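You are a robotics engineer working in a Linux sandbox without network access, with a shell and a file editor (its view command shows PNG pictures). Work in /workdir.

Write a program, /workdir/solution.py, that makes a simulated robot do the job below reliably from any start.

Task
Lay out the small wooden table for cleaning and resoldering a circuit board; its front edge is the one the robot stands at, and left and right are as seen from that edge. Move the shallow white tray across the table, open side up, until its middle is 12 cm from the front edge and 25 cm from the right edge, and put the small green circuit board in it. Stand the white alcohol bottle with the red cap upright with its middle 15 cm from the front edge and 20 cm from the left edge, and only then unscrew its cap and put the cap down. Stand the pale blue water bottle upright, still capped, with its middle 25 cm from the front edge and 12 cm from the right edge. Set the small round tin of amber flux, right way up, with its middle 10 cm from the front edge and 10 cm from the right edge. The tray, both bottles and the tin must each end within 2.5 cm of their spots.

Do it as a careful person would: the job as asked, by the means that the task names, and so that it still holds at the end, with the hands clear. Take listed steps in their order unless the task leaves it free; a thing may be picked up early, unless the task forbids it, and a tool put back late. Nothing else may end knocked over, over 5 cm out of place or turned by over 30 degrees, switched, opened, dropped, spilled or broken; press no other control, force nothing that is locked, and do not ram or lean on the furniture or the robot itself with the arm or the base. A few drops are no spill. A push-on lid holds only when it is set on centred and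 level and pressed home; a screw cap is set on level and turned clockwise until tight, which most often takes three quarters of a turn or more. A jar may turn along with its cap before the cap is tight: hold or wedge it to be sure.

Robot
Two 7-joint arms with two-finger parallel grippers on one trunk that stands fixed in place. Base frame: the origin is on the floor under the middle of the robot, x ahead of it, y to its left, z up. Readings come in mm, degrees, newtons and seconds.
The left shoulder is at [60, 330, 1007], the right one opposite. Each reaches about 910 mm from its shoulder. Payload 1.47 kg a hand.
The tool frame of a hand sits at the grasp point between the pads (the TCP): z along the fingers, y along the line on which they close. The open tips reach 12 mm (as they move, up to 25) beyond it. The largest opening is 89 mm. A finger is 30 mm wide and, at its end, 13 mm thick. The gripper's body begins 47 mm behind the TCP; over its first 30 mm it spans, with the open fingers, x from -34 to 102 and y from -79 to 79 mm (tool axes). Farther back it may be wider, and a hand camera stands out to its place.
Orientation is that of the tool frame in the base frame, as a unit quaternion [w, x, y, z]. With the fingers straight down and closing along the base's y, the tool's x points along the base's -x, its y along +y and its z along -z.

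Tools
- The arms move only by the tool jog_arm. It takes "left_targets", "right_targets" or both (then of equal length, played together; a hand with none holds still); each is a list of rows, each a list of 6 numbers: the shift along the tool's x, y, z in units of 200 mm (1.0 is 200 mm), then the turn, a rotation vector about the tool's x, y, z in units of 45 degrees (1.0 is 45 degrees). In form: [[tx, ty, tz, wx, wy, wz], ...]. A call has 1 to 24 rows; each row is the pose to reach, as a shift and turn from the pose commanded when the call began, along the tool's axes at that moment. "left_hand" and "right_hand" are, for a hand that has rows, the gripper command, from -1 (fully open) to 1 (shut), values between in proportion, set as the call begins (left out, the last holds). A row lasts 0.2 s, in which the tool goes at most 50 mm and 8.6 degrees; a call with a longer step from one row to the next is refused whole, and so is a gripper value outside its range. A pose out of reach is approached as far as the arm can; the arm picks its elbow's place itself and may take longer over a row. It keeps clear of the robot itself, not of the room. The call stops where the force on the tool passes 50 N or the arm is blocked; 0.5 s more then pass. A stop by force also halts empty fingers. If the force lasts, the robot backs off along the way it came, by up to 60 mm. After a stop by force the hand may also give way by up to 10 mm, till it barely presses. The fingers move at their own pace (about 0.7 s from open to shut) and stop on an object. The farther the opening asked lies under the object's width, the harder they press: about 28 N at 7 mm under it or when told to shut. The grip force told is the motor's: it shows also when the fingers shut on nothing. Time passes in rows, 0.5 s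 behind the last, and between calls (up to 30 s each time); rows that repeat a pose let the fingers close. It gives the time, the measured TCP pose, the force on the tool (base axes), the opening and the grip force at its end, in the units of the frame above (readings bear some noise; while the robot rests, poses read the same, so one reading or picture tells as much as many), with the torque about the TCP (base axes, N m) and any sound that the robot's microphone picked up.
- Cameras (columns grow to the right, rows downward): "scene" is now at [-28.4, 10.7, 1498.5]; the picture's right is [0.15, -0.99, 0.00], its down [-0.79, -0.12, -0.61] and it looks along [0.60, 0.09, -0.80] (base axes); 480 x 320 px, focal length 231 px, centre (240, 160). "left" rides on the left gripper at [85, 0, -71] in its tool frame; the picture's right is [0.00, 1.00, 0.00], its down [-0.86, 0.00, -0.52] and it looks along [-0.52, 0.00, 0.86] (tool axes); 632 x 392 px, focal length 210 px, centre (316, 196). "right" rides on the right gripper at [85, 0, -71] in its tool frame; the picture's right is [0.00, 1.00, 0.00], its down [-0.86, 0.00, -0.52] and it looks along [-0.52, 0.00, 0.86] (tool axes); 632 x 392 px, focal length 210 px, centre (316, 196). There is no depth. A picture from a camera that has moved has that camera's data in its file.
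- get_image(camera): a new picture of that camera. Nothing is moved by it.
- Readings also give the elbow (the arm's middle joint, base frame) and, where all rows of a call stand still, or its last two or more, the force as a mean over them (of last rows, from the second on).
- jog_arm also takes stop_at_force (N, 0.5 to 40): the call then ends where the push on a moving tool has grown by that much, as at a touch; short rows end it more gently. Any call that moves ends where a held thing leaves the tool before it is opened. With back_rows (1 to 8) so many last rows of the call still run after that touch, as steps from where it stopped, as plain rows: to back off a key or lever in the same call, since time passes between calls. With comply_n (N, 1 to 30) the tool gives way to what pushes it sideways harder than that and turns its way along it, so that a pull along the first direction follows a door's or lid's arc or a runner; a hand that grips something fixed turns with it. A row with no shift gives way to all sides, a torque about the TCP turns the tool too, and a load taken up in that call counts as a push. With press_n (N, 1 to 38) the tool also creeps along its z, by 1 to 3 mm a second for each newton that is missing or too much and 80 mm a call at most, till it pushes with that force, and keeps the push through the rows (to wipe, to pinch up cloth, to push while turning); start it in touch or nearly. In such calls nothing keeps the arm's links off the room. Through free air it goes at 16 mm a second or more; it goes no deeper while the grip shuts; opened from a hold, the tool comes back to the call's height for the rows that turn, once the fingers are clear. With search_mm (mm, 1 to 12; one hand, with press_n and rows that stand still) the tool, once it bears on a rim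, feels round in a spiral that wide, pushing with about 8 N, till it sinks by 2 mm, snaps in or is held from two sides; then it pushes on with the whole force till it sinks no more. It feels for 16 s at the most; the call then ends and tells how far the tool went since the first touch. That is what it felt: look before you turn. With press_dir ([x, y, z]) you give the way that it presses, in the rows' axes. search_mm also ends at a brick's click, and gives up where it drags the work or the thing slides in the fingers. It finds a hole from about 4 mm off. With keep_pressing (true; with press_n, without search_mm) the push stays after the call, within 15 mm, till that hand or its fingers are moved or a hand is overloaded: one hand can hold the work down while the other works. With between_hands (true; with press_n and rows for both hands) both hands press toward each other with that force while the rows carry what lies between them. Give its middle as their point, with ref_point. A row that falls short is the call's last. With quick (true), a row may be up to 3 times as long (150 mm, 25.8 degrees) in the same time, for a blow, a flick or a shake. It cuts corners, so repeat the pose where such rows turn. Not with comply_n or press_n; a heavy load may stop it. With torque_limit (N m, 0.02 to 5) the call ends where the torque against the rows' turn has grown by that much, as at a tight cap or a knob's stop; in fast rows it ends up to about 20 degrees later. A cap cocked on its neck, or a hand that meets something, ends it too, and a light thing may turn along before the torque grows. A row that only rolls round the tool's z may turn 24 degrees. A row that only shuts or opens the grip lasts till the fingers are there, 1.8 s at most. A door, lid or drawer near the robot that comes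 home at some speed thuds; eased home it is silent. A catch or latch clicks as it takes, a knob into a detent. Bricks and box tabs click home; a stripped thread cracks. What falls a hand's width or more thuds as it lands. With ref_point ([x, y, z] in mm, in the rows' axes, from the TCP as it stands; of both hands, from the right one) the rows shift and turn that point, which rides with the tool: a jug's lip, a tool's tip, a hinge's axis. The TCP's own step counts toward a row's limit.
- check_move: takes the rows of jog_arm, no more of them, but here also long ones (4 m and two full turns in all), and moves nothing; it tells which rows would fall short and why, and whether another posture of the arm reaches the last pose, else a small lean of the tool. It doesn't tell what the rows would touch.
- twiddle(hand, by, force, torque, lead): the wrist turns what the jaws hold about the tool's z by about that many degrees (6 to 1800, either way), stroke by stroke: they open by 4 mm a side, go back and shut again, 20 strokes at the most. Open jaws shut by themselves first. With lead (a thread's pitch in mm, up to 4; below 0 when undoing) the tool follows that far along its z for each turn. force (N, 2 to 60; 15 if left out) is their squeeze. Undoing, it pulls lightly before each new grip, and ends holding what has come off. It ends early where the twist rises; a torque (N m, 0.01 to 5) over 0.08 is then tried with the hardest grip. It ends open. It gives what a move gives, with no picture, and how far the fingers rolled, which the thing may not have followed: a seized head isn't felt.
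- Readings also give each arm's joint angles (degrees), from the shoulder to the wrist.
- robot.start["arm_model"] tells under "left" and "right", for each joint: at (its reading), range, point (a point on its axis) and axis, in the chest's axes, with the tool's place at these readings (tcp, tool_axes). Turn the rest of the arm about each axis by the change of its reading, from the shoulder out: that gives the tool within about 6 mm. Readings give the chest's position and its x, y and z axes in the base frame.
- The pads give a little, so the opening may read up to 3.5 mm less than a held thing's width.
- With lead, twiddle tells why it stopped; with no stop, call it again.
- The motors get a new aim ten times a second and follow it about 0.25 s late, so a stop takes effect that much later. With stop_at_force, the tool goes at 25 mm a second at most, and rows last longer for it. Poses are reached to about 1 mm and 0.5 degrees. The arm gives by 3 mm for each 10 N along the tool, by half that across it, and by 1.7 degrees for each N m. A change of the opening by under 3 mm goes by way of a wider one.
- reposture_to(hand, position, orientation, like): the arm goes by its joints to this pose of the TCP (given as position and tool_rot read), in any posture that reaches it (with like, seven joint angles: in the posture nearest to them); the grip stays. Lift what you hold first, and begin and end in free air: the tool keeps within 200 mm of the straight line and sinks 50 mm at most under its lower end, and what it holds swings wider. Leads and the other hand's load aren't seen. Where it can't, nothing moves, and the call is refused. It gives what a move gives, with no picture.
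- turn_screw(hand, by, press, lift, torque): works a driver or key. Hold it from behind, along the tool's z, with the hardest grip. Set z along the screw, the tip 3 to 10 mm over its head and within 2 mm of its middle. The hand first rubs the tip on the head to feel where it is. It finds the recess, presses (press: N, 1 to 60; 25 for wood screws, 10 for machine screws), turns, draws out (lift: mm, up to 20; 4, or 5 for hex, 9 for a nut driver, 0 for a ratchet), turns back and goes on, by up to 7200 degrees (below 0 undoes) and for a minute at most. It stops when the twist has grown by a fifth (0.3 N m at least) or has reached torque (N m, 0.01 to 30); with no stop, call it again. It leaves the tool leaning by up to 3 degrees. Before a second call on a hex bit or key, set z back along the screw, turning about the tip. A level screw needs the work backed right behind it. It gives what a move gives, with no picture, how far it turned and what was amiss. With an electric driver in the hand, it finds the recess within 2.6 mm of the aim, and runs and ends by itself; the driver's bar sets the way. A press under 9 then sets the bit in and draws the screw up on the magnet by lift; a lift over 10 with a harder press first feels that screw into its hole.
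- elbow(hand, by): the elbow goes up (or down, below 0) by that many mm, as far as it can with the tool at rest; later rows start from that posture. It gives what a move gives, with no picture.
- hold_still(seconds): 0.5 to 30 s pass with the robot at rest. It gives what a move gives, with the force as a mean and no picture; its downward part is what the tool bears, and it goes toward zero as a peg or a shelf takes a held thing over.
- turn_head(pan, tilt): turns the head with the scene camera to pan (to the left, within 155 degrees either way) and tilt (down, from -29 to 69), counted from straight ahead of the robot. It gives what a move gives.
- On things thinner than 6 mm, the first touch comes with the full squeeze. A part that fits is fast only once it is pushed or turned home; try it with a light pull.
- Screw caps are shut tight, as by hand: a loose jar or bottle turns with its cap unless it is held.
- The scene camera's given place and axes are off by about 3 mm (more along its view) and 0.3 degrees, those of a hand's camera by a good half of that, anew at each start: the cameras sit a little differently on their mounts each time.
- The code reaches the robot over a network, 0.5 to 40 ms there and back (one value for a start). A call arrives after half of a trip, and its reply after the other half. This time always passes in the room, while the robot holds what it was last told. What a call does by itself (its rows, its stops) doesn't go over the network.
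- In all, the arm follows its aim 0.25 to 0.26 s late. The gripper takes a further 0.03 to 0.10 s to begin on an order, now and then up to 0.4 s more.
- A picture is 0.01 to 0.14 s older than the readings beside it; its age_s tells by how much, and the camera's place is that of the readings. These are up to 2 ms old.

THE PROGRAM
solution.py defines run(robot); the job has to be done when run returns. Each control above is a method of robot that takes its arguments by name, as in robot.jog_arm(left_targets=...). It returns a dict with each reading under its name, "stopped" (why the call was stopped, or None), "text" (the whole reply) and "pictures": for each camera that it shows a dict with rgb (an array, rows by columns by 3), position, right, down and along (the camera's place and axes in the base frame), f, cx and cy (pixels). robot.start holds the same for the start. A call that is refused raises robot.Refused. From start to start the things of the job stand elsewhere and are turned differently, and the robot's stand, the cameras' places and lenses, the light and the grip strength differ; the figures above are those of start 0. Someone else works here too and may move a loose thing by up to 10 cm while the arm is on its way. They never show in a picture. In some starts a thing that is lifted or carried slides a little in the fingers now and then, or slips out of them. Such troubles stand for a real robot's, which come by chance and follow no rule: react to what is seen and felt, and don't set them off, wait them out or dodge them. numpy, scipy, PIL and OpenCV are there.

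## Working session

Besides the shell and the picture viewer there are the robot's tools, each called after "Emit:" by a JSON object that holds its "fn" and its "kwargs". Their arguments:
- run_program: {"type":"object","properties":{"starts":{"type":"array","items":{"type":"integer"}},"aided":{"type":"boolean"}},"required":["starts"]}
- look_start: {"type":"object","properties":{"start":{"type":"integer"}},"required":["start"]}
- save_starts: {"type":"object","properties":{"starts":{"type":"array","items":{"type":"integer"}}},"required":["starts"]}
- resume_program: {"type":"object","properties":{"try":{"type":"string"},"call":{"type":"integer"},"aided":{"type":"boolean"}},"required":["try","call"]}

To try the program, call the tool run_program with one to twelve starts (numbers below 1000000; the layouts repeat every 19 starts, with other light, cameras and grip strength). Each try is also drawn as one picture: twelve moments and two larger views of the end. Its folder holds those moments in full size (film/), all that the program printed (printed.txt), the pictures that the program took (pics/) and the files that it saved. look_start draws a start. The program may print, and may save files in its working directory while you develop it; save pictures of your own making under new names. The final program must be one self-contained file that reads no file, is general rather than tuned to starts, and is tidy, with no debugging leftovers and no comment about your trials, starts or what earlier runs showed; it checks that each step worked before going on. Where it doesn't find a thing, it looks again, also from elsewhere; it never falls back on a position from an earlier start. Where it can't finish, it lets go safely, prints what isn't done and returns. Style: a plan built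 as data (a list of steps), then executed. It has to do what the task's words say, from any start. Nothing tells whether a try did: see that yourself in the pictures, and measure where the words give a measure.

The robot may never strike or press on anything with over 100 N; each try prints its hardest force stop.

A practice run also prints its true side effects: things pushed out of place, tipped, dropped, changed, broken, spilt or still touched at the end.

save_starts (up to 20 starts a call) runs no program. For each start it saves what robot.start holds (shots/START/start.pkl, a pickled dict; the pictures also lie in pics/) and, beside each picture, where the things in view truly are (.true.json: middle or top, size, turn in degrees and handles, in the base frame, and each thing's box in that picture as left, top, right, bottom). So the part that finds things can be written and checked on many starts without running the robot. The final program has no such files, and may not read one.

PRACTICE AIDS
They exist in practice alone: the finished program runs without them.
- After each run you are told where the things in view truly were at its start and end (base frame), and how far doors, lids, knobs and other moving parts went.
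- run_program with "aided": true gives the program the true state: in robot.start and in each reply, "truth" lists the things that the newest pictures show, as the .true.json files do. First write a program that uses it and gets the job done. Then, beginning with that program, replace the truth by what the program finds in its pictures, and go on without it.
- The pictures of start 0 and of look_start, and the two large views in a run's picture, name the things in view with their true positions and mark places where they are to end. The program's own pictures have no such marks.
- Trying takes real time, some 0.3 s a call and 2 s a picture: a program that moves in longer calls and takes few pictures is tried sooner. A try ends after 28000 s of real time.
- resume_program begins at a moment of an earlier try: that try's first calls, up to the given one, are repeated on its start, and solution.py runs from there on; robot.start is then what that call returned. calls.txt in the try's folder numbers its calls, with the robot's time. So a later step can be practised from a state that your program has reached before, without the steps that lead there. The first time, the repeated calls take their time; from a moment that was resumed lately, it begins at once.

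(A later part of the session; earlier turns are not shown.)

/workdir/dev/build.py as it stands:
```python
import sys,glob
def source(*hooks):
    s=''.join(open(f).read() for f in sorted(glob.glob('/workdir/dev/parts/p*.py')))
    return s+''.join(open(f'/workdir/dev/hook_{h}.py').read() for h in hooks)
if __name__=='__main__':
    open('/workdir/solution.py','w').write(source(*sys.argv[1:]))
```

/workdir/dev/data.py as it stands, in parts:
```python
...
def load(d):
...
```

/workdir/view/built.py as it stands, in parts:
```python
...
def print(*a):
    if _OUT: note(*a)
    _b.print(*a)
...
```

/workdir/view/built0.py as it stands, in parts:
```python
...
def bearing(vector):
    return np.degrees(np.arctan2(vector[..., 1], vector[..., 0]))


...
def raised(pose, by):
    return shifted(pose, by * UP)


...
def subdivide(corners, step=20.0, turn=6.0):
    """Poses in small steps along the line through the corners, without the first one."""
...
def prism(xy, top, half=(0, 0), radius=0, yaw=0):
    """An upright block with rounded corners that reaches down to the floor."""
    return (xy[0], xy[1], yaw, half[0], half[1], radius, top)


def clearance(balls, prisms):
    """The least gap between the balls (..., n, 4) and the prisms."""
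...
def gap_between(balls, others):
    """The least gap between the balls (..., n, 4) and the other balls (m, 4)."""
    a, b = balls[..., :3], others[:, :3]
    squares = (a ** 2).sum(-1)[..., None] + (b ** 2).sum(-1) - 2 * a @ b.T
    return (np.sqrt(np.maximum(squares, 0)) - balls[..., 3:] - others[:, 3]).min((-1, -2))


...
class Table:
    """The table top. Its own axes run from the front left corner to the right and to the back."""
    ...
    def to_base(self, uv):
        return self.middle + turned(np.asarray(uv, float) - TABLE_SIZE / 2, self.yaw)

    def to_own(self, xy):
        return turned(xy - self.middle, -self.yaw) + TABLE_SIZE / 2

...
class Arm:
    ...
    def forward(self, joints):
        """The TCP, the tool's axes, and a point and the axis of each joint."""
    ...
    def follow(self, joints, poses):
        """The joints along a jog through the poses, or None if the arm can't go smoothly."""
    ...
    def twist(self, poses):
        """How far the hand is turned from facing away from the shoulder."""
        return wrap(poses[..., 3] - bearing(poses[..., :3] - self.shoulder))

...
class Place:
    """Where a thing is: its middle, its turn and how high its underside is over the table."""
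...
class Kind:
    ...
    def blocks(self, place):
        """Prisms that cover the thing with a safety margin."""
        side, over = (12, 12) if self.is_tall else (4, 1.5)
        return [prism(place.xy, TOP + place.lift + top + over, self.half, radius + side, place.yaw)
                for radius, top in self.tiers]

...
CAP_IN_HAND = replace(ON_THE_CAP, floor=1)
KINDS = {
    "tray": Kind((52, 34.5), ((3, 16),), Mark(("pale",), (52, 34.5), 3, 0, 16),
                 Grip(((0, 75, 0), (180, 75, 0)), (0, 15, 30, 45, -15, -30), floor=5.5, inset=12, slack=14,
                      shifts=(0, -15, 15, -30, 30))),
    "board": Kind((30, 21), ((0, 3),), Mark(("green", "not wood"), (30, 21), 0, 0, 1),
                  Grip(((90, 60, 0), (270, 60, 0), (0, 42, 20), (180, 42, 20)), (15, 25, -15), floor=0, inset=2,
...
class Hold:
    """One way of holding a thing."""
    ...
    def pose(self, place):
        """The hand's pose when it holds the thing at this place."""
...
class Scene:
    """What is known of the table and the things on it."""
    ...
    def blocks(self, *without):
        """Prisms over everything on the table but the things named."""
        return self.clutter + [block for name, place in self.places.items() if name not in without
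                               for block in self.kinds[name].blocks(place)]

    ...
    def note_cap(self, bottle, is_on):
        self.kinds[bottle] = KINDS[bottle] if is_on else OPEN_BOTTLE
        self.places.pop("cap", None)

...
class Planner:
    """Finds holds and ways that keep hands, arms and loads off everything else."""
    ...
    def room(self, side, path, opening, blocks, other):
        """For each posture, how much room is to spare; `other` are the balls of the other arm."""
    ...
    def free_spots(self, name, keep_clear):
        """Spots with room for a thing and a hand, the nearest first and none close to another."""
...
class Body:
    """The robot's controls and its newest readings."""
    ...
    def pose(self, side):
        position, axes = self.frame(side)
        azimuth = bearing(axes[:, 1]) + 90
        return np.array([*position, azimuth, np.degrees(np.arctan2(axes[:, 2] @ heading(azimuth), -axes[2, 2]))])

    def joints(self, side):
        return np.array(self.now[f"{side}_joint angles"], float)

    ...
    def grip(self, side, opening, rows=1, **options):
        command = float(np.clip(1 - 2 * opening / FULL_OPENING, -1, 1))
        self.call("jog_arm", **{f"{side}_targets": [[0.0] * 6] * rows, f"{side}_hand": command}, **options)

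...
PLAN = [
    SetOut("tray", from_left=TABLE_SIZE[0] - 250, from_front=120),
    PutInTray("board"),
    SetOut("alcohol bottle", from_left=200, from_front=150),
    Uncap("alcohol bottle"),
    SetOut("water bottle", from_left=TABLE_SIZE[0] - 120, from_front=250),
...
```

View /workdir/view/ends.png

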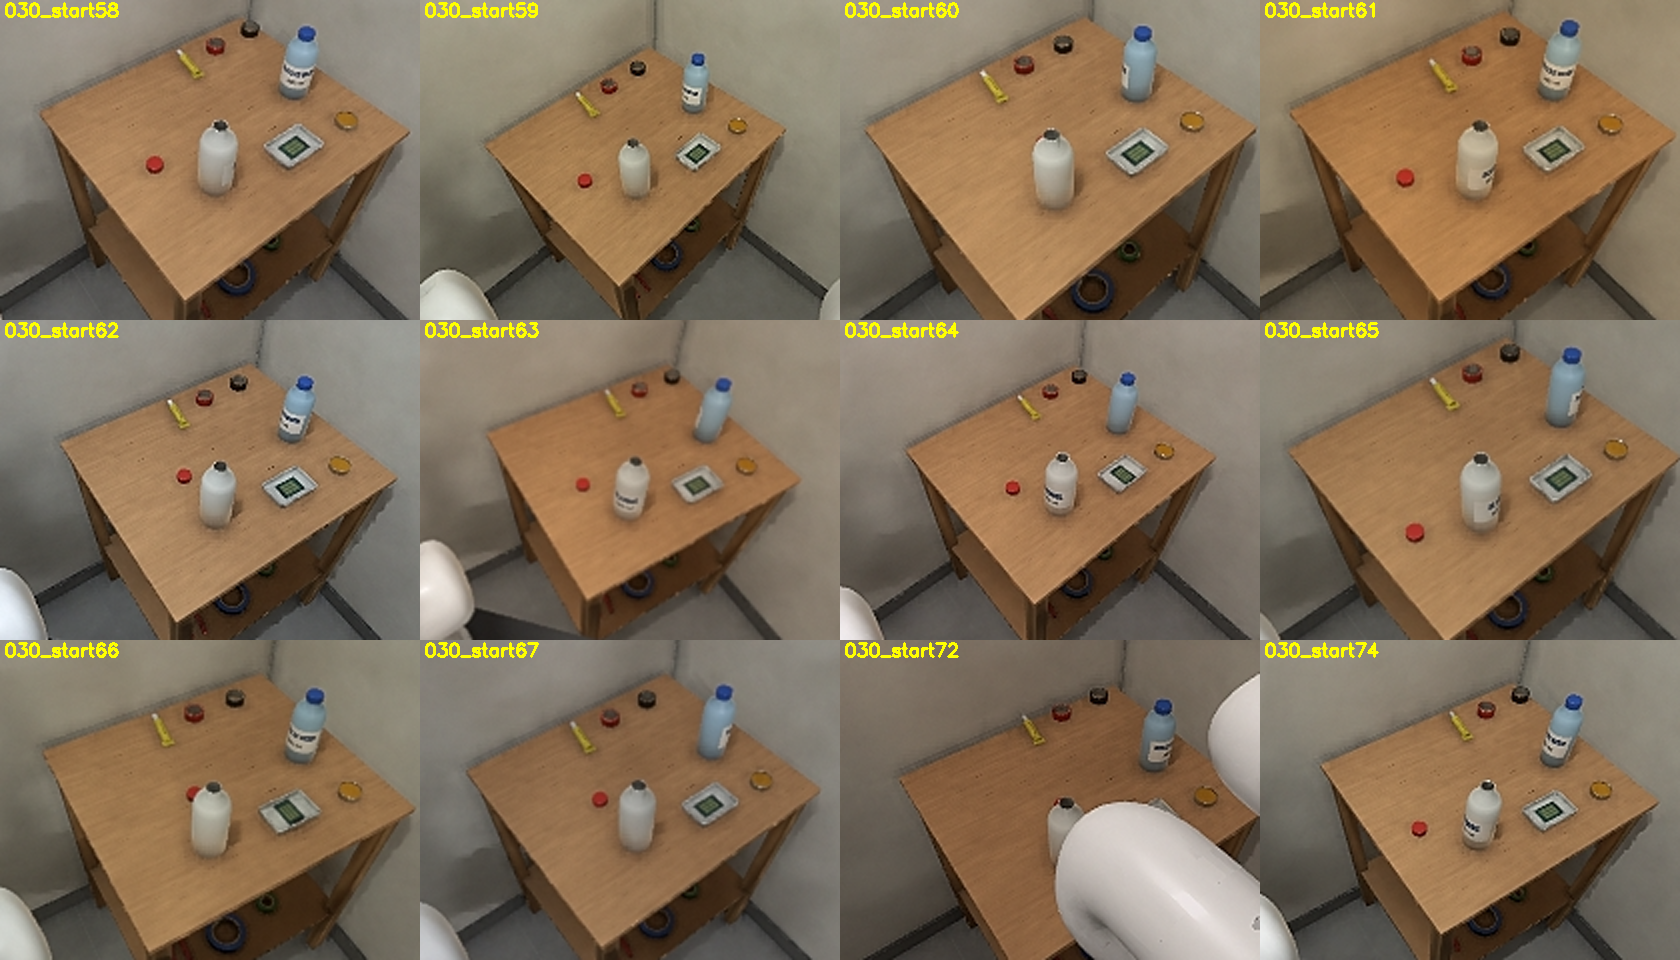

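View /workdir/runs/030_start66/film.png

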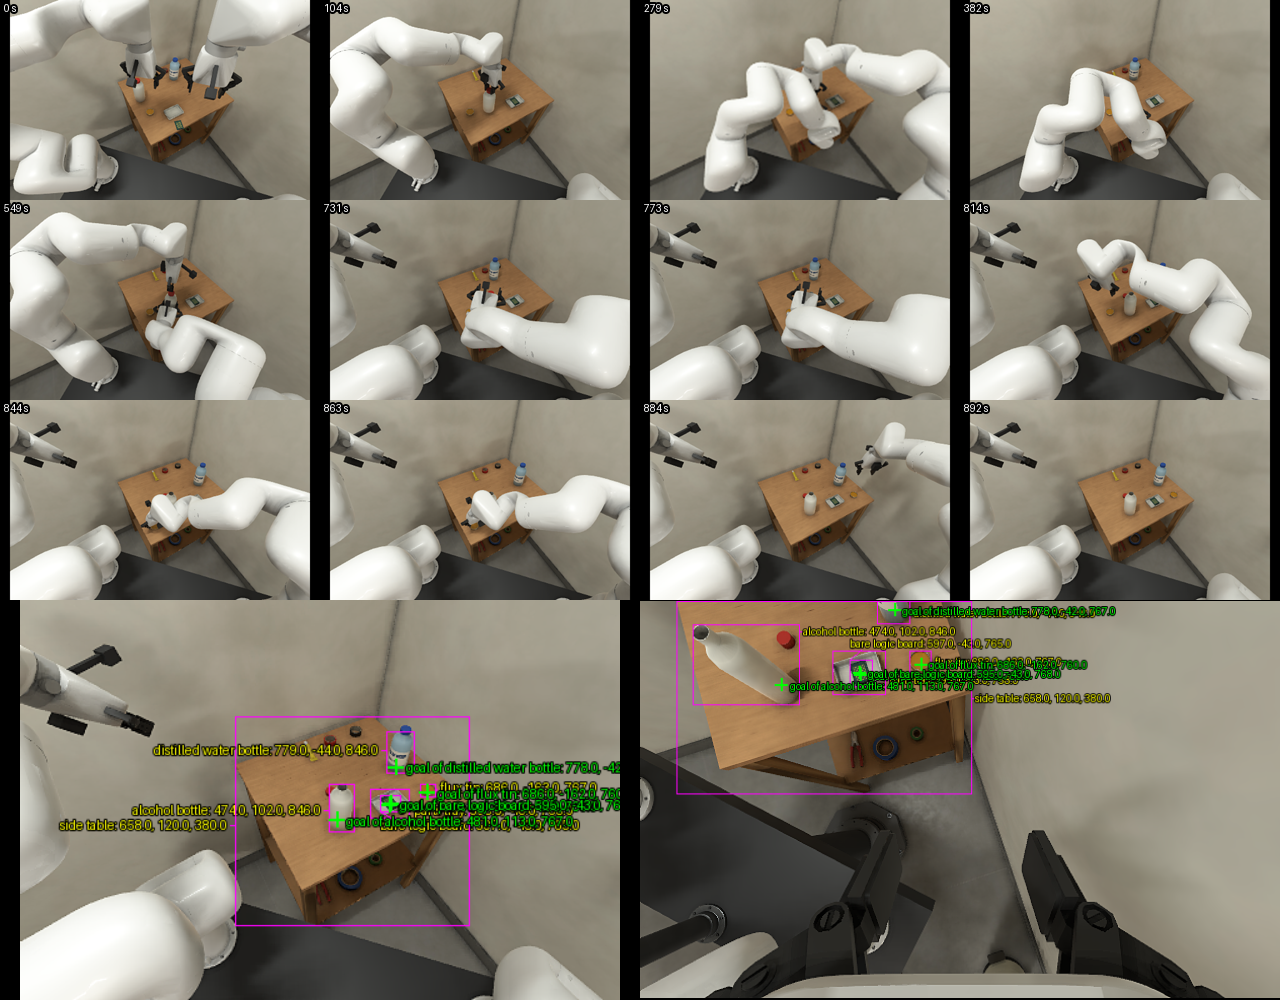

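```bash
cd /workdir; grep -n "" runs/030_start66/trace.txt | sed -n '213,300p' | cut -c1-250; cat dev/data.py; cat dev/rep_loc.py | head -30
```

```text
213:   589.8 jog_arm   L [206.4 141.5 186.3 -45.2   0. ] J[18, 3, 11, 117, 0, 60, -61] w51.8 g0.0 F[-0.2, 0.4, 0.1]  
214:   607.9 twiddle   L [206.5 142.6 187.4  82.2   0.1] J[20, 2, 9, 118, 0, 60, 66] w51.8 g0.1 F[-0.5, -0.1, 1.0] {'force': 30} fingers rolled: -130.0 | strokes: 3
215:   612.2 jog_arm   L [206.  142.4 187.2 -44.9  -0.2] J[17, 2, 12, 117, -1, 60, -60] w51.8 g0.1 F[0.2, -0.2, 0.0]  
216:   630.1 twiddle   L [205.  142.9 188.9  84.2   0.1] J[19, 2, 10, 118, -1, 60, 68] w51.8 g0.0 F[0.5, -0.4, 0.3] {'force': 40} fingers rolled: -130.0 | strokes: 3
217:   634.4 jog_arm   L [206.3 142.1 189.  -45.1   0.1] J[16, 2, 12, 117, -1, 60, -61] w51.8 g0.1 F[0.6, -0.2, -0.8]  
218:   645.6 twiddle   L [205.2 141.7 190.4  83.3   0.2] J[18, 2, 10, 117, -1, 61, 68] w51.8 g0.0 F[0.2, 0.0, -1.4] {'force': 50} fingers rolled: -130.0 | strokes: 2
219:   649.9 jog_arm   L [206.  142.3 190.3 -45.1   0.1] J[16, 2, 13, 117, 0, 61, -61] w51.8 g0.2 F[-0.9, 0.0, -0.6]  
220:   661.3 twiddle   L [205.6 142.  192.2  83.4  -0.1] J[18, 2, 11, 117, 0, 61, 68] w51.8 g0.1 F[0.1, 0.0, 0.0] {'force': 60} fingers rolled: -130.0 | strokes: 2
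221:   665.6 jog_arm   L [205.9 142.4 192.1 -45.1  -0.2] J[15, 2, 14, 117, -1, 61, -61] w51.8 g0.1 F[0.1, -0.2, -0.4]  
222:   676.8 twiddle   L [205.8 141.8 193.4  83.1   0.4] J[17, 2, 12, 117, -1, 61, 68] w51.8 g0.0 F[-0.1, -0.9, -0.1] {'force': 60} fingers rolled: -130.0 | strokes: 2
223:   681.2 jog_arm   L [206.4 141.9 193.8 -44.9  -0.1] J[15, 2, 14, 116, -1, 61, -60] w51.8 g0.1 F[-0.8, -1.0, -0.1]  
224:   692.2 twiddle   L [206.5 143.1 196.   83.2   0. ] J[17, 3, 12, 116, -1, 62, 68] w51.8 g0.1 F[0.2, 0.1, -0.4] {'force': 60} fingers rolled: -130.0 | strokes: 2
225:   696.5 jog_arm   L [206.3 142.6 195.8 -45.1  -0.1] J[14, 2, 14, 116, -1, 62, -61] w51.8 g0.0 F[0.0, 0.2, 0.1]  
226:   708.2 twiddle   L [205.5 140.  196.8  83.    0.2] J[16, 2, 13, 117, -1, 61, 68] w51.6 g0.1 F[0.4, 0.5, -1.4] {'force': 60} fingers rolled: -130.0 | strokes: 2
227:   712.5 jog_arm   L [206.5 143.  198.  -44.9   0.1] J[14, 2, 14, 116, 0, 62, -61] w51.6 g0.0 F[-0.6, 0.8, 0.0]  
228:   713.8 jog_arm   L [206.5 143.  198.  -44.9   0.1] J[14, 2, 14, 116, 0, 62, -61] w54.8 g0.0 F[-0.2, 0.1, 0.0] {'left_hand': -0.24} 
229:   715.1 jog_arm   L [205.1 143.1 258.7 -44.9   0.2] J[14, 0, 14, 109, 0, 72, -61] w54.8 g0.1 F[-0.6, 0.3, 0.1]  
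230:   717.1 reposture L [-196.3  335.4  399.7   35.5   35. ] J[-54, -44, -2, 132, 31, 77, -68] w54.8 g0.1 F[-0.1, 1.0, 0.1] dq=2.0 
231:   718.0 jog_arm   R [203.4 142.8  78.9  52.9  85.3] J[102, 45, -41, 120, -108, 51, 170] w88.3 g0.1 F[0.9, 0.4, -0.2] {'right_hand': -1.0} 
232:   720.2 jog_arm   R [165.3  94.8 246.1  52.9  85.2] J[117, 9, -49, 132, -106, 62, 143] w88.3 g0.2 F[-0.9, 0.7, -0.4]  
233:unscrew the cap of the alcohol bottle and put it down: the cap did not come off
234:SURVEY {'tray'} cpu 79.3
235:   721.3 jog_arm   R [130.9  46.8 269.9  52.9  85.3] J[122, -2, -43, 138, -102, 74, 137] w88.3 g0.1 F[0.3, 0.9, 0.1]  
236:   724.7 reposture R [299.3 135.6 380.9  81.6  35. ] J[59, -2, -22, 104, -1, 42, 1] w88.3 g0.1 F[0.8, -0.5, 1.0] dq=22.2 
237:   look#43 slr | tra [393, 121] d3 | boa [395, 123] d3 | tin [90, 191] d4 | alc [202, 139] d3 | wat [398, 392] d3 | cap - | clutter 3 cpu 0.5
238:UNSCREW alcohol bottle right turn0 w69 lean85 shift0 left turn270 w35 lean0 shift0 cpu 80.9
239:   729.7 reposture R [158.2  95.2 268.5  44.7  85.1] J[118, 12, -47, 126, -93, 67, 135] w88.3 g0.1 F[-0.4, -0.5, 0.0] dq=1.7 
240:   730.4 jog_arm   R [158.1  95.2 268.4  44.7  84.9] J[118, 12, -47, 126, -93, 67, 135] w88.3 g0.0 F[0.0, -0.1, 0.1] {'right_hand': -1.0} 
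241:   look#44 lsr | tra [393, 121] d3= | boa [395, 123] d3= | tin [89, 191] d5 | alc [203, 139] d2 | wat [398, 392] d3= | cap - | clutter 3 cpu 0.5
242:   733.8 jog_arm   R [158.3  96.9  84.7  44.8  84.9] J[109, 42, -38, 121, -89, 59, 159] w88.3 g0.1 F[-0.8, 0.8, 0.3]  
243:   look#45 sr | tra [394, 122] d4 | boa [395, 123] d3= | tin [89, 191] d5= | alc [203, 139] d2= | wat [398, 392] d3= | cap - | clutter 3 cpu 0.3
244:   735.4 jog_arm   R [168.8 105.9  81.3  44.6  85.4] J[107, 44, -38, 120, -91, 58, 159] w88.3 g0.1 F[0.0, 0.0, 0.0]  
245:   look#46 sr | tra [393, 122] d4 | boa [398, 124] d5 | tin [89, 191] d5= | alc [203, 139] d2= | wat [398, 392] d3= | cap - | clutter 3 cpu 0.2
246:   738.4 jog_arm   R [202.  137.   76.6  45.   85.1] J[102, 47, -40, 116, -94, 53, 161] w88.3 g0.0 F[0.4, -1.0, 0.6] {'stop_at_force': 3} 
247:   739.5 jog_arm   R [200.7 137.8  77.   45.1  85.1] J[102, 47, -40, 116, -94, 53, 161] w67.7 g27.6 F[-0.3, 1.9, 0.7] {'right_hand': -0.28} 
248:   742.0 reposture L [202.7 138.1 244.3 -45.4   0.1] J[20, -1, 8, 112, 0, 69, -61] w54.8 g0.0 F[0.0, -1.5, 0.3] dq=8.6 
249:   742.8 jog_arm   L [202.6 138.7 244.3 -45.4   0.2] J[20, -1, 8, 112, 0, 69, -61] w54.8 g0.0 F[-0.6, -0.4, 0.9] {'left_hand': -0.24} 
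250:   look#47 rsl | tra [393, 122] d5 | boa [395, 127] d6 | tin [89, 191] d5= | alc [203, 139] d2 | wat - | cap - | clutter 3 cpu 0.4
251:   744.7 jog_arm   L [203.1 138.5 245.5 -45.2  -0.2] J[20, -1, 9, 111, 0, 69, -61] w54.8 g0.0 F[0.2, 1.4, -0.4]  
252:   look#48 sl | tra [392, 125] d7 | boa [395, 127] d7 | tin [89, 191] d5= | alc [203, 139] d2 | wat - | cap - | clutter 3 cpu 0.2
253:   746.5 jog_arm   L [202.2 139.9 206.1 -45.2  -0.2] J[20, 1, 9, 116, 0, 63, -61] w54.8 g0.1 F[-0.3, -0.4, -0.6]  
254:   look#49 sl | tra [393, 126] d7 | boa [395, 129] d9 | tin [89, 191] d5= | alc [203, 139] d2 | wat - | cap - | clutter 3 cpu 0.2
255:   748.7 jog_arm   L [203.4 138.  184.5 -45.2   0.4] J[20, 2, 9, 118, 0, 60, -61] w54.8 g0.1 F[0.0, -0.3, -0.4] {'stop_at_force': 3} 
256:   757.0 twiddle   L [203.1 140.7 190.5  84.5  -0.1] J[21, 2, 7, 118, 0, 60, 68] w34.8 g28.2 F[0.8, 0.1, -0.9] {'force': 30} fingers rolled: -130.0 | strokes: 2 | stopped: it has come off its thread and is still held
257:   758.5 jog_arm   L [202.4 139.9 214.3  84.7   0.1] J[21, 0, 8, 115, 0, 64, 69] w34.8 g28.0 F[-0.2, -0.1, 0.6] {'stop_at_force': 6} 
258:   761.4 jog_arm   L [243.  260.6  51.9  84.7   0. ] J[16, 27, 2, 108, -1, 45, 58] w34.8 g27.7 F[0.0, 0.2, 0.2]  
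259:   763.3 jog_arm   L [243.3 261.4  24.9  84.7  -0.1] J[16, 30, 2, 108, -1, 42, 58] w34.8 g27.4 F[-0.3, 0.0, -1.1] {'stop_at_force': 3} stopped in row 2 (left hand): the force on the tool changed by as much as was asked; the commanded pose now li
260:   764.2 jog_arm   L [243.5 261.1  23.7  84.4   0.1] J[16, 30, 2, 108, -2, 42, 59] w54.9 g0.1 F[0.7, -0.2, 1.0] {'left_hand': -0.24} 
261:   766.3 jog_arm   L [242.7 263.9 232.7  84.5   0. ] J[16, 16, 2, 93, 0, 71, 58] w54.9 g0.1 F[-0.4, -0.5, 0.3]  
262:   769.5 reposture L [-196.1  335.   400.    35.3   35. ] J[-53, -44, -2, 131, 30, 77, -68] w54.9 g0.1 F[-0.2, -0.1, -1.1] dq=2.9 
263:   770.4 jog_arm   R [201.  137.4  77.   44.9  85.1] J[102, 47, -40, 116, -94, 53, 161] w88.6 g0.1 F[-0.5, 0.1, 0.0] {'right_hand': -1.0} 
264:   772.8 jog_arm   R [159.1  95.6 267.5  44.9  84.7] J[116, 12, -45, 126, -94, 67, 136] w88.6 g0.2 F[0.6, -0.4, 0.0]  
265:   look#50 slr | tra [393, 122] d6 | boa [395, 124] d6 | tin [91, 191] d5 | alc [203, 139] d2= | wat [398, 392] d3= | cap [244, 258] d4 | clutter 3 cpu 0.4
266:TRANSFER water bottle left turn345 w35 lean45 shift0 [520.  250.    0.   44.8] cpu 90.0
267:   780.1 reposture R [ 508.3 -309.5  400.1   71.7   35.1] J[-37, -43, -1, 131, 31, 78, -68] w88.6 g0.0 F[0.4, -0.5, -0.3] dq=1.4 
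268:   782.2 reposture L [354.9 367.1 230.7  29.8  45. ] J[12, 22, 2, 106, 0, 8, -1] w54.9 g0.0 F[-0.6, -0.6, -0.2] dq=1.7 
269:   783.1 jog_arm   L [354.4 367.2 231.1  29.8  45. ] J[12, 22, 2, 106, 0, 8, -1] w66.8 g0.0 F[0.2, 0.7, -1.1] {'left_hand': -0.51} 
270:   look#51 rsl | tra [392, 124] d4 | boa [393, 128] d5 | tin [91, 191] d5= | alc [203, 139] d2= | wat [398, 391] d2 | cap [244, 258] d4= | clutter 3 cpu 0.4
271:   785.2 jog_arm   L [354.5 365.9 231.   29.8  45. ] J[12, 22, 2, 106, 0, 8, 0] w66.8 g0.2 F[-0.4, -0.4, -0.7]  
272:   look#52 sl | tra [392, 124] d4= | boa [393, 128] d5= | tin [91, 191] d5= | alc [203, 139] d2= | wat [397, 391] d2 | cap - | clutter 3 cpu 0.2
273:   787.2 jog_arm   L [376.6 378.  205.9  29.8  45. ] J[13, 28, 1, 101, -1, 6, 0] w66.8 g0.0 F[0.6, -0.3, 0.2]  
274:   look#53 sl | tra [392, 124] d4= | boa [393, 128] d5= | tin [91, 191] d5= | alc [203, 139] d2= | wat [398, 391] d2 | cap - | clutter 3 cpu 0.3
275:   789.6 jog_arm   L [391.7 388.8 185.7  29.9  45.2] J[12, 33, 2, 96, -1, 6, -1] w66.8 g0.0 F[-0.6, 0.2, 0.3] {'stop_at_force': 3} 
276:   790.7 jog_arm   L [391.3 388.  185.6  29.8  45.1] J[12, 33, 2, 96, 0, 5, -1] w34.7 g28.2 F[-0.1, 0.3, 0.6] {'left_hand': 0.48} 
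277:   791.8 jog_arm   L [390.3 386.1 208.4  29.7  44.8] J[13, 31, 1, 96, -1, 9, 0] w34.7 g28.1 F[-0.5, -0.7, -4.6]  
278:   794.9 jog_arm   L [513.3 249.5 207.5  14.7  45.4] J[23, 43, 6, 77, -4, 15, -2] w34.7 g27.4 F[0.8, -0.3, -3.8]  
279:   look#54 sl | tra [392, 124] d4= | boa [393, 128] d5= | tin [91, 191] d5= | alc [203, 139] d2= | wat [522, 249] d8 | cap - | clutter 3 cpu 0.2
280:   797.6 jog_arm   L [513.8 249.8 185.7  14.7  44.9] J[22, 44, 6, 77, -4, 14, -2] w34.7 g27.8 F[0.1, -0.4, -2.1] {'stop_at_force': 3} stopped in row 2 (left hand): the force on the tool changed by as much as was asked; the commanded pose now li
281:   798.7 jog_arm   L [513.8 249.8 185.8  14.7  44.9] J[22, 44, 6, 77, -4, 14, -2] w54.6 g0.1 F[0.2, -0.4, 0.7] {'left_hand': -0.24} 
282:   800.2 jog_arm   L [471.2 237.9 232.6  14.6  45.2] J[21, 32, 8, 90, -3, 13, -2] w54.6 g0.1 F[-0.2, 0.0, -0.7]  
283:   look#55 sl | tra [392, 124] d4= | boa [393, 128] d5= | tin [91, 191] d5= | alc [203, 139] d2= | wat [522, 250] d2 | cap - | clutter 3 cpu 0.2
284:TRANSFER tin right turn345 w50 lean15 shift0 [540.  100.    0.   44.8] cpu 100.4
285:   808.6 reposture L [-196.5  335.2  400.1   35.6   34.9] J[-54, -44, -2, 132, 30, 77, -67] w54.6 g0.1 F[0.1, 0.2, -0.5] dq=2.7 
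286:   812.2 reposture R [ 78.6 183.6 228.7  29.6  15. ] J[64, 36, -2, 66, -14, 76, 80] w88.6 g0.1 F[-0.8, -0.2, -0.8] dq=2.1 
287:   813.1 jog_arm   R [ 78.6 183.6 228.9  29.6  15. ] J[64, 36, -2, 66, -14, 76, 80] w72.1 g0.1 F[-1.0, -0.2, -0.9] {'right_hand': -0.62} 
288:   look#56 lsr | tra [392, 124] d4= | boa [393, 128] d5= | tin [88, 191] d3 | alc [203, 139] d2= | wat - | cap [244, 259] d2 | clutter 3 cpu 0.3
289:   816.7 jog_arm   R [ 77.6 185.7  87.   30.   15.1] J[63, 41, -3, 80, -16, 56, 85] w72.1 g0.0 F[-0.4, 0.2, 0.2]  
290:   look#57 sr | tra - | boa - | tin [90, 191] d2 | alc - | wat [522, 250] d2= | cap - | clutter 3 cpu 0.2
291:   819.6 jog_arm   R [ 86.6 188.2  49.7  30.   14.9] J[64, 44, -5, 81, -14, 52, 84] w72.1 g0.0 F[0.7, -0.2, 1.1]  
292:   look#58 sr | tra - | boa - | tin [90, 191] d2 | alc - | wat [522, 250] d2= | cap - | clutter 3 cpu 0.2
293:   821.8 jog_arm   R [ 89.9 191.3  28.   29.6  15. ] J[64, 47, -5, 80, -14, 50, 84] w72.1 g0.1 F[0.1, -0.3, -0.6] {'stop_at_force': 3} 
294:   822.9 jog_arm   R [ 90.  191.2  27.6  29.6  14.9] J[64, 47, -5, 80, -14, 50, 84] w50.1 g27.5 F[0.2, -0.4, -0.4] {'right_hand': 0.15} 
295:   824.0 jog_arm   R [ 91.5 191.2  53.5  29.5  15.1] J[64, 44, -5, 81, -14, 52, 84] w50.1 g28.0 F[0.4, -0.4, -0.6]  
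296:   826.4 jog_arm   R [117.3  47.   55.5  15.5  15.2] J[70, 21, -9, 118, -18, 43, 103] w37.9 g0.0 F[1.6, -1.4, 0.0]  stopped in row 10 (right hand): the held thing left the tool; the commanded pose is now the measured one
297:   827.5 jog_arm   R [113.9  46.3  55.   16.   15.1] J[70, 21, -9, 118, -18, 43, 103] w70.0 g0.0 F[-0.1, 0.0, 0.3] {'right_hand': -0.57} 
298:   829.2 jog_arm   R [ 98.6  40.9 229.6  16.1  15. ] J[70, 8, -6, 105, -15, 69, 98] w70.0 g0.0 F[1.3, -0.2, -0.1]  
299:set the tin on its spot: the right arm was stopped in row 10 (right hand): the held thing left the tool; the commanded pose is now the measured one
300:SURVEY {'tray'} cpu 103.7
"""logged looks with truth, for offline vision work"""
import sys,glob,pickle; sys.path.insert(0,'/workdir/dev')
import numpy as np, cv2
from build import source
G={}; exec(compile(source(),'/workdir/view/built0.py','exec'),G); open('/workdir/view/built0.py','w').write(source())
NAMES = {"parts tray": "tray", "bare logic board": "board", "flux tin": "tin", "alcohol bottle": "alcohol bottle", "distilled water bottle": "water bottle"}
class R: pass
def load(d):
    D=pickle.load(open(d+'/looks.pkl','rb')); r=R(); r.start=D['start']; body=G['Body'](r)
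    t=[t for t in r.start['truth'] if t['name']=='side table' and 'centre' in t][0]
    table=G['Table'](np.array(t['centre'][:2]),t['yaw']); known={}
    for t in r.start['truth']:
        if t['name'] in NAMES and 'centre' in t: known[NAMES[t['name']]]=t
    for e in D['log']:
        e['fresh']=set()
        for c,ts in e['truth'].items():
            for t in ts:
                if t['name'] in NAMES and 'centre' in t: known[NAMES[t['name']]]=t; e['fresh'].add(NAMES[t['name']])
        e['known']=dict(known)
    return body,table,D
def decode(e):
    return {c:{**p,'rgb':cv2.imdecode(p['png'],1)} for c,p in e['pics'].items()}
RUNS=sorted(d for d in glob.glob('/workdir/runs/*') if glob.glob(d+'/looks.pkl'))
import pickle,sys,glob,numpy as np
np.set_printoptions(precision=2,suppress=True)
out=[r for f in glob.glob(f'/workdir/view/loc_{sys.argv[1]}_*.pkl') for r in pickle.load(open(f,'rb'))]
N=int(sys.argv[2]) if len(sys.argv)>2 else 8
for name in sorted({r['name'] for r in out}):
    R=[r for r in out if r['name']==name]; F=[r for r in R if r['err'] is not None]; E=np.array([np.linalg.norm(r['err']) for r in F]); Y=np.abs([r['dyaw'] for r in F])
    vis=[r for r in R if max(r['shows'])>0.7 and r['fresh']]; miss=[r for r in vis if r['err'] is None]
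    close=np.array([np.linalg.norm(r['err']) for r in F if r['doubt']<4])
    print(f"== {name}: n{len(R)} found{len(F)} vis{len(vis)} miss{len(miss)} err50/90/99 {np.percentile(E,[50,90,99])} close {np.percentile(close,[50,90,100]) if len(close) else ''} yaw {np.percentile(Y,[50,90,99])} score5/50 {np.percentile([r['score'] for r in vis],[1,5,50])} dt {np.mean([r['dt'] for r in R]):.2f}")
    bad=sorted([r for r in F if np.linalg.norm(r['err'])>max(6,min(25,1.5*r['doubt'])) or abs(r['dyaw'])>10],key=lambda r:-np.linalg.norm(r['err']))
    print('   bad',len(bad))
    for r in bad[:N]+miss[:N]:
        print('    ',r['d'],r['i'],''.join(c[0] for c in r['cams']),'F' if r['fresh'] else '-','err',None if r['err'] is None else r['err'].round(0),None if r['err'] is None else round(r['dyaw']),'s%.2f p%.2f d%.1f'%(r['score'],r['proof'],r['doubt']),np.array(r['shows']),np.round(r['dist']),'lift',r['lift'],'z',r['z'])
```

```bash
cd /workdir; cat > dev/t6.py <<'E'
import sys,pickle; sys.path.insert(0,'/workdir/dev')
import numpy as np
from build import source
G={}; exec(compile(source(),'/workdir/view/built0.py','exec'),G)
globals().update({k:v for k,v in G.items() if not k.startswith('__')})
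np.set_printoptions(precision=1,suppress=True,linewidth=200)
D=pickle.load(open('/workdir/runs/030_start66/looks.pkl','rb'))
class R: pass
r=R(); r.start=D['start']; body=Body(r)
e=D['log'][21]
scene=Scene(Table(*e['table'])); scene.places={n:Place(*p[:3]) for n,p in e['after'].items()}; scene.clutter=e['clutter']
P=Planner(body.arms,scene); body.now=e['now']
scene.note_cap('alcohol bottle',False); scene.places['cap']=scene.places['alcohol bottle']
J=np.array([28,30,25,78,-13,75,-61.]); other=body.balls('left')
p,ax=body.arms['right'].forward(J)[:2]; pose=np.array([*p,bearing(ax[:,1])+90,0])
print(P.room('right',[J],35,scene.blocks('cap'),other), gap_between(body.arms['right'].balls(J,35)[None],other))
J0=body.joints('right'); print(gap_between(body.arms['right'].balls(J0,55)[None],other))
b=body.arms['right'].balls(J,35); d=np.linalg.norm(b[:,None,:3]-other[None,:,:3],axis=-1)-b[:,3:]-other[:,3]; print(np.unravel_index(d.argmin(),d.shape),d.shape)
hold=Hold('right',CAP_IN_HAND,345,35,0,0)
goals={s.name:(s.from_left,s.from_front) for s in PLAN if isinstance(s,SetOut)}
gl=[prism(scene.table.to_base(g),3000,radius=KINDS[n].reach) for n,g in goals.items()]
from itertools import islice
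inward=-np.sign(body.arms['right'].twist(pose))
for spot in islice(P.free_spots('cap',gl),25):
    out=[]
    for turn in (0,45*inward,90*inward,-45*inward,135*inward):
        end=replace(hold,turn=pose[3]+turn).pose(spot)
        corners=[pose,raised(end,pose[2]-end[2]),raised(end,hold.grip.lift),end]
        path=body.arms['right'].follow(J,subdivide(corners))
        if path is None: out.append('reach'); continue
        balls=np.array([body.arms['right'].balls(j,35) for j in path])
        out.append('%d/%d'%(clearance(balls,scene.blocks('cap')).min(),gap_between(balls,other).min()))
    print(scene.table.to_own(spot.xy),out)
E
OMP_NUM_THREADS=1 python3 dev/t6.py
```

```text
[0.9] [29.9]
[21.7]
(np.int64(0), np.int64(37)) (54, 54)
[262.5 262.5] ['reach', 'reach', 'reach', 'reach', 'reach']
[102.5  62.5] ['1/-50', '1/-52', '-3/-53', '1/-47', '-18/-55']
[202.5 282.5] ['reach', 'reach', 'reach', 'reach', 'reach']
[142.5 302.5] ['reach', 'reach', 'reach', 'reach', 'reach']
[322.5 262.5] ['reach', 'reach', 'reach', 'reach', 'reach']
[242.5 322.5] ['reach', 'reach', 'reach', 'reach', 'reach']
[ 82.5 302.5] ['reach', 'reach', 'reach', 'reach', 'reach']
[182.5 342.5] ['reach', 'reach', 'reach', 'reach', 'reach']
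[262.5  62.5] ['-11/-28', '-46/-34', '-3/-28', '-26/-39', '-26/-25']
[122.5 362.5] ['reach', 'reach', 'reach', 'reach', 'reach']
[162.5 242.5] ['reach', 'reach', 'reach', 'reach', 'reach']
[382.5 262.5] ['reach', 'reach', 'reach', 'reach', 'reach']
[ 62.5 102.5] ['0/-46', '0/-51', '0/-55', '0/-41', '-13/-59']
[ 62.5 362.5] ['reach', 'reach', 'reach', 'reach', 'reach']
[162.5 402.5] ['reach', 'reach', 'reach', 'reach', 'reach']
[282.5 202.5] ['-7/-8', '-35/9', '-5/20', '-53/12', '-17/25']
[302.5 322.5] ['reach', 'reach', 'reach', 'reach', 'reach']
[162.5  62.5] ['-40/-54', '-7/-54', '-58/-45', '-4/-49', '-4/-43']
[102.5 422.5] ['reach', 'reach', 'reach', 'reach', 'reach']
[282.5 122.5] ['-57/-19', '-16/-18', '-50/-15', '-14/-29', '-11/-5']
[162.5 462.5] ['reach', 'reach', 'reach', 'reach', 'reach']
[ 62.5 462.5] ['reach', 'reach', 'reach', 'reach', 'reach']
[522.5 362.5] ['reach', 'reach', 'reach', 'reach', 'reach']
[442.5 222.5] ['reach', 'reach', 'reach', 'reach', 'reach']
[442.5 302.5] ['reach', 'reach', 'reach', 'reach', 'reach']
```

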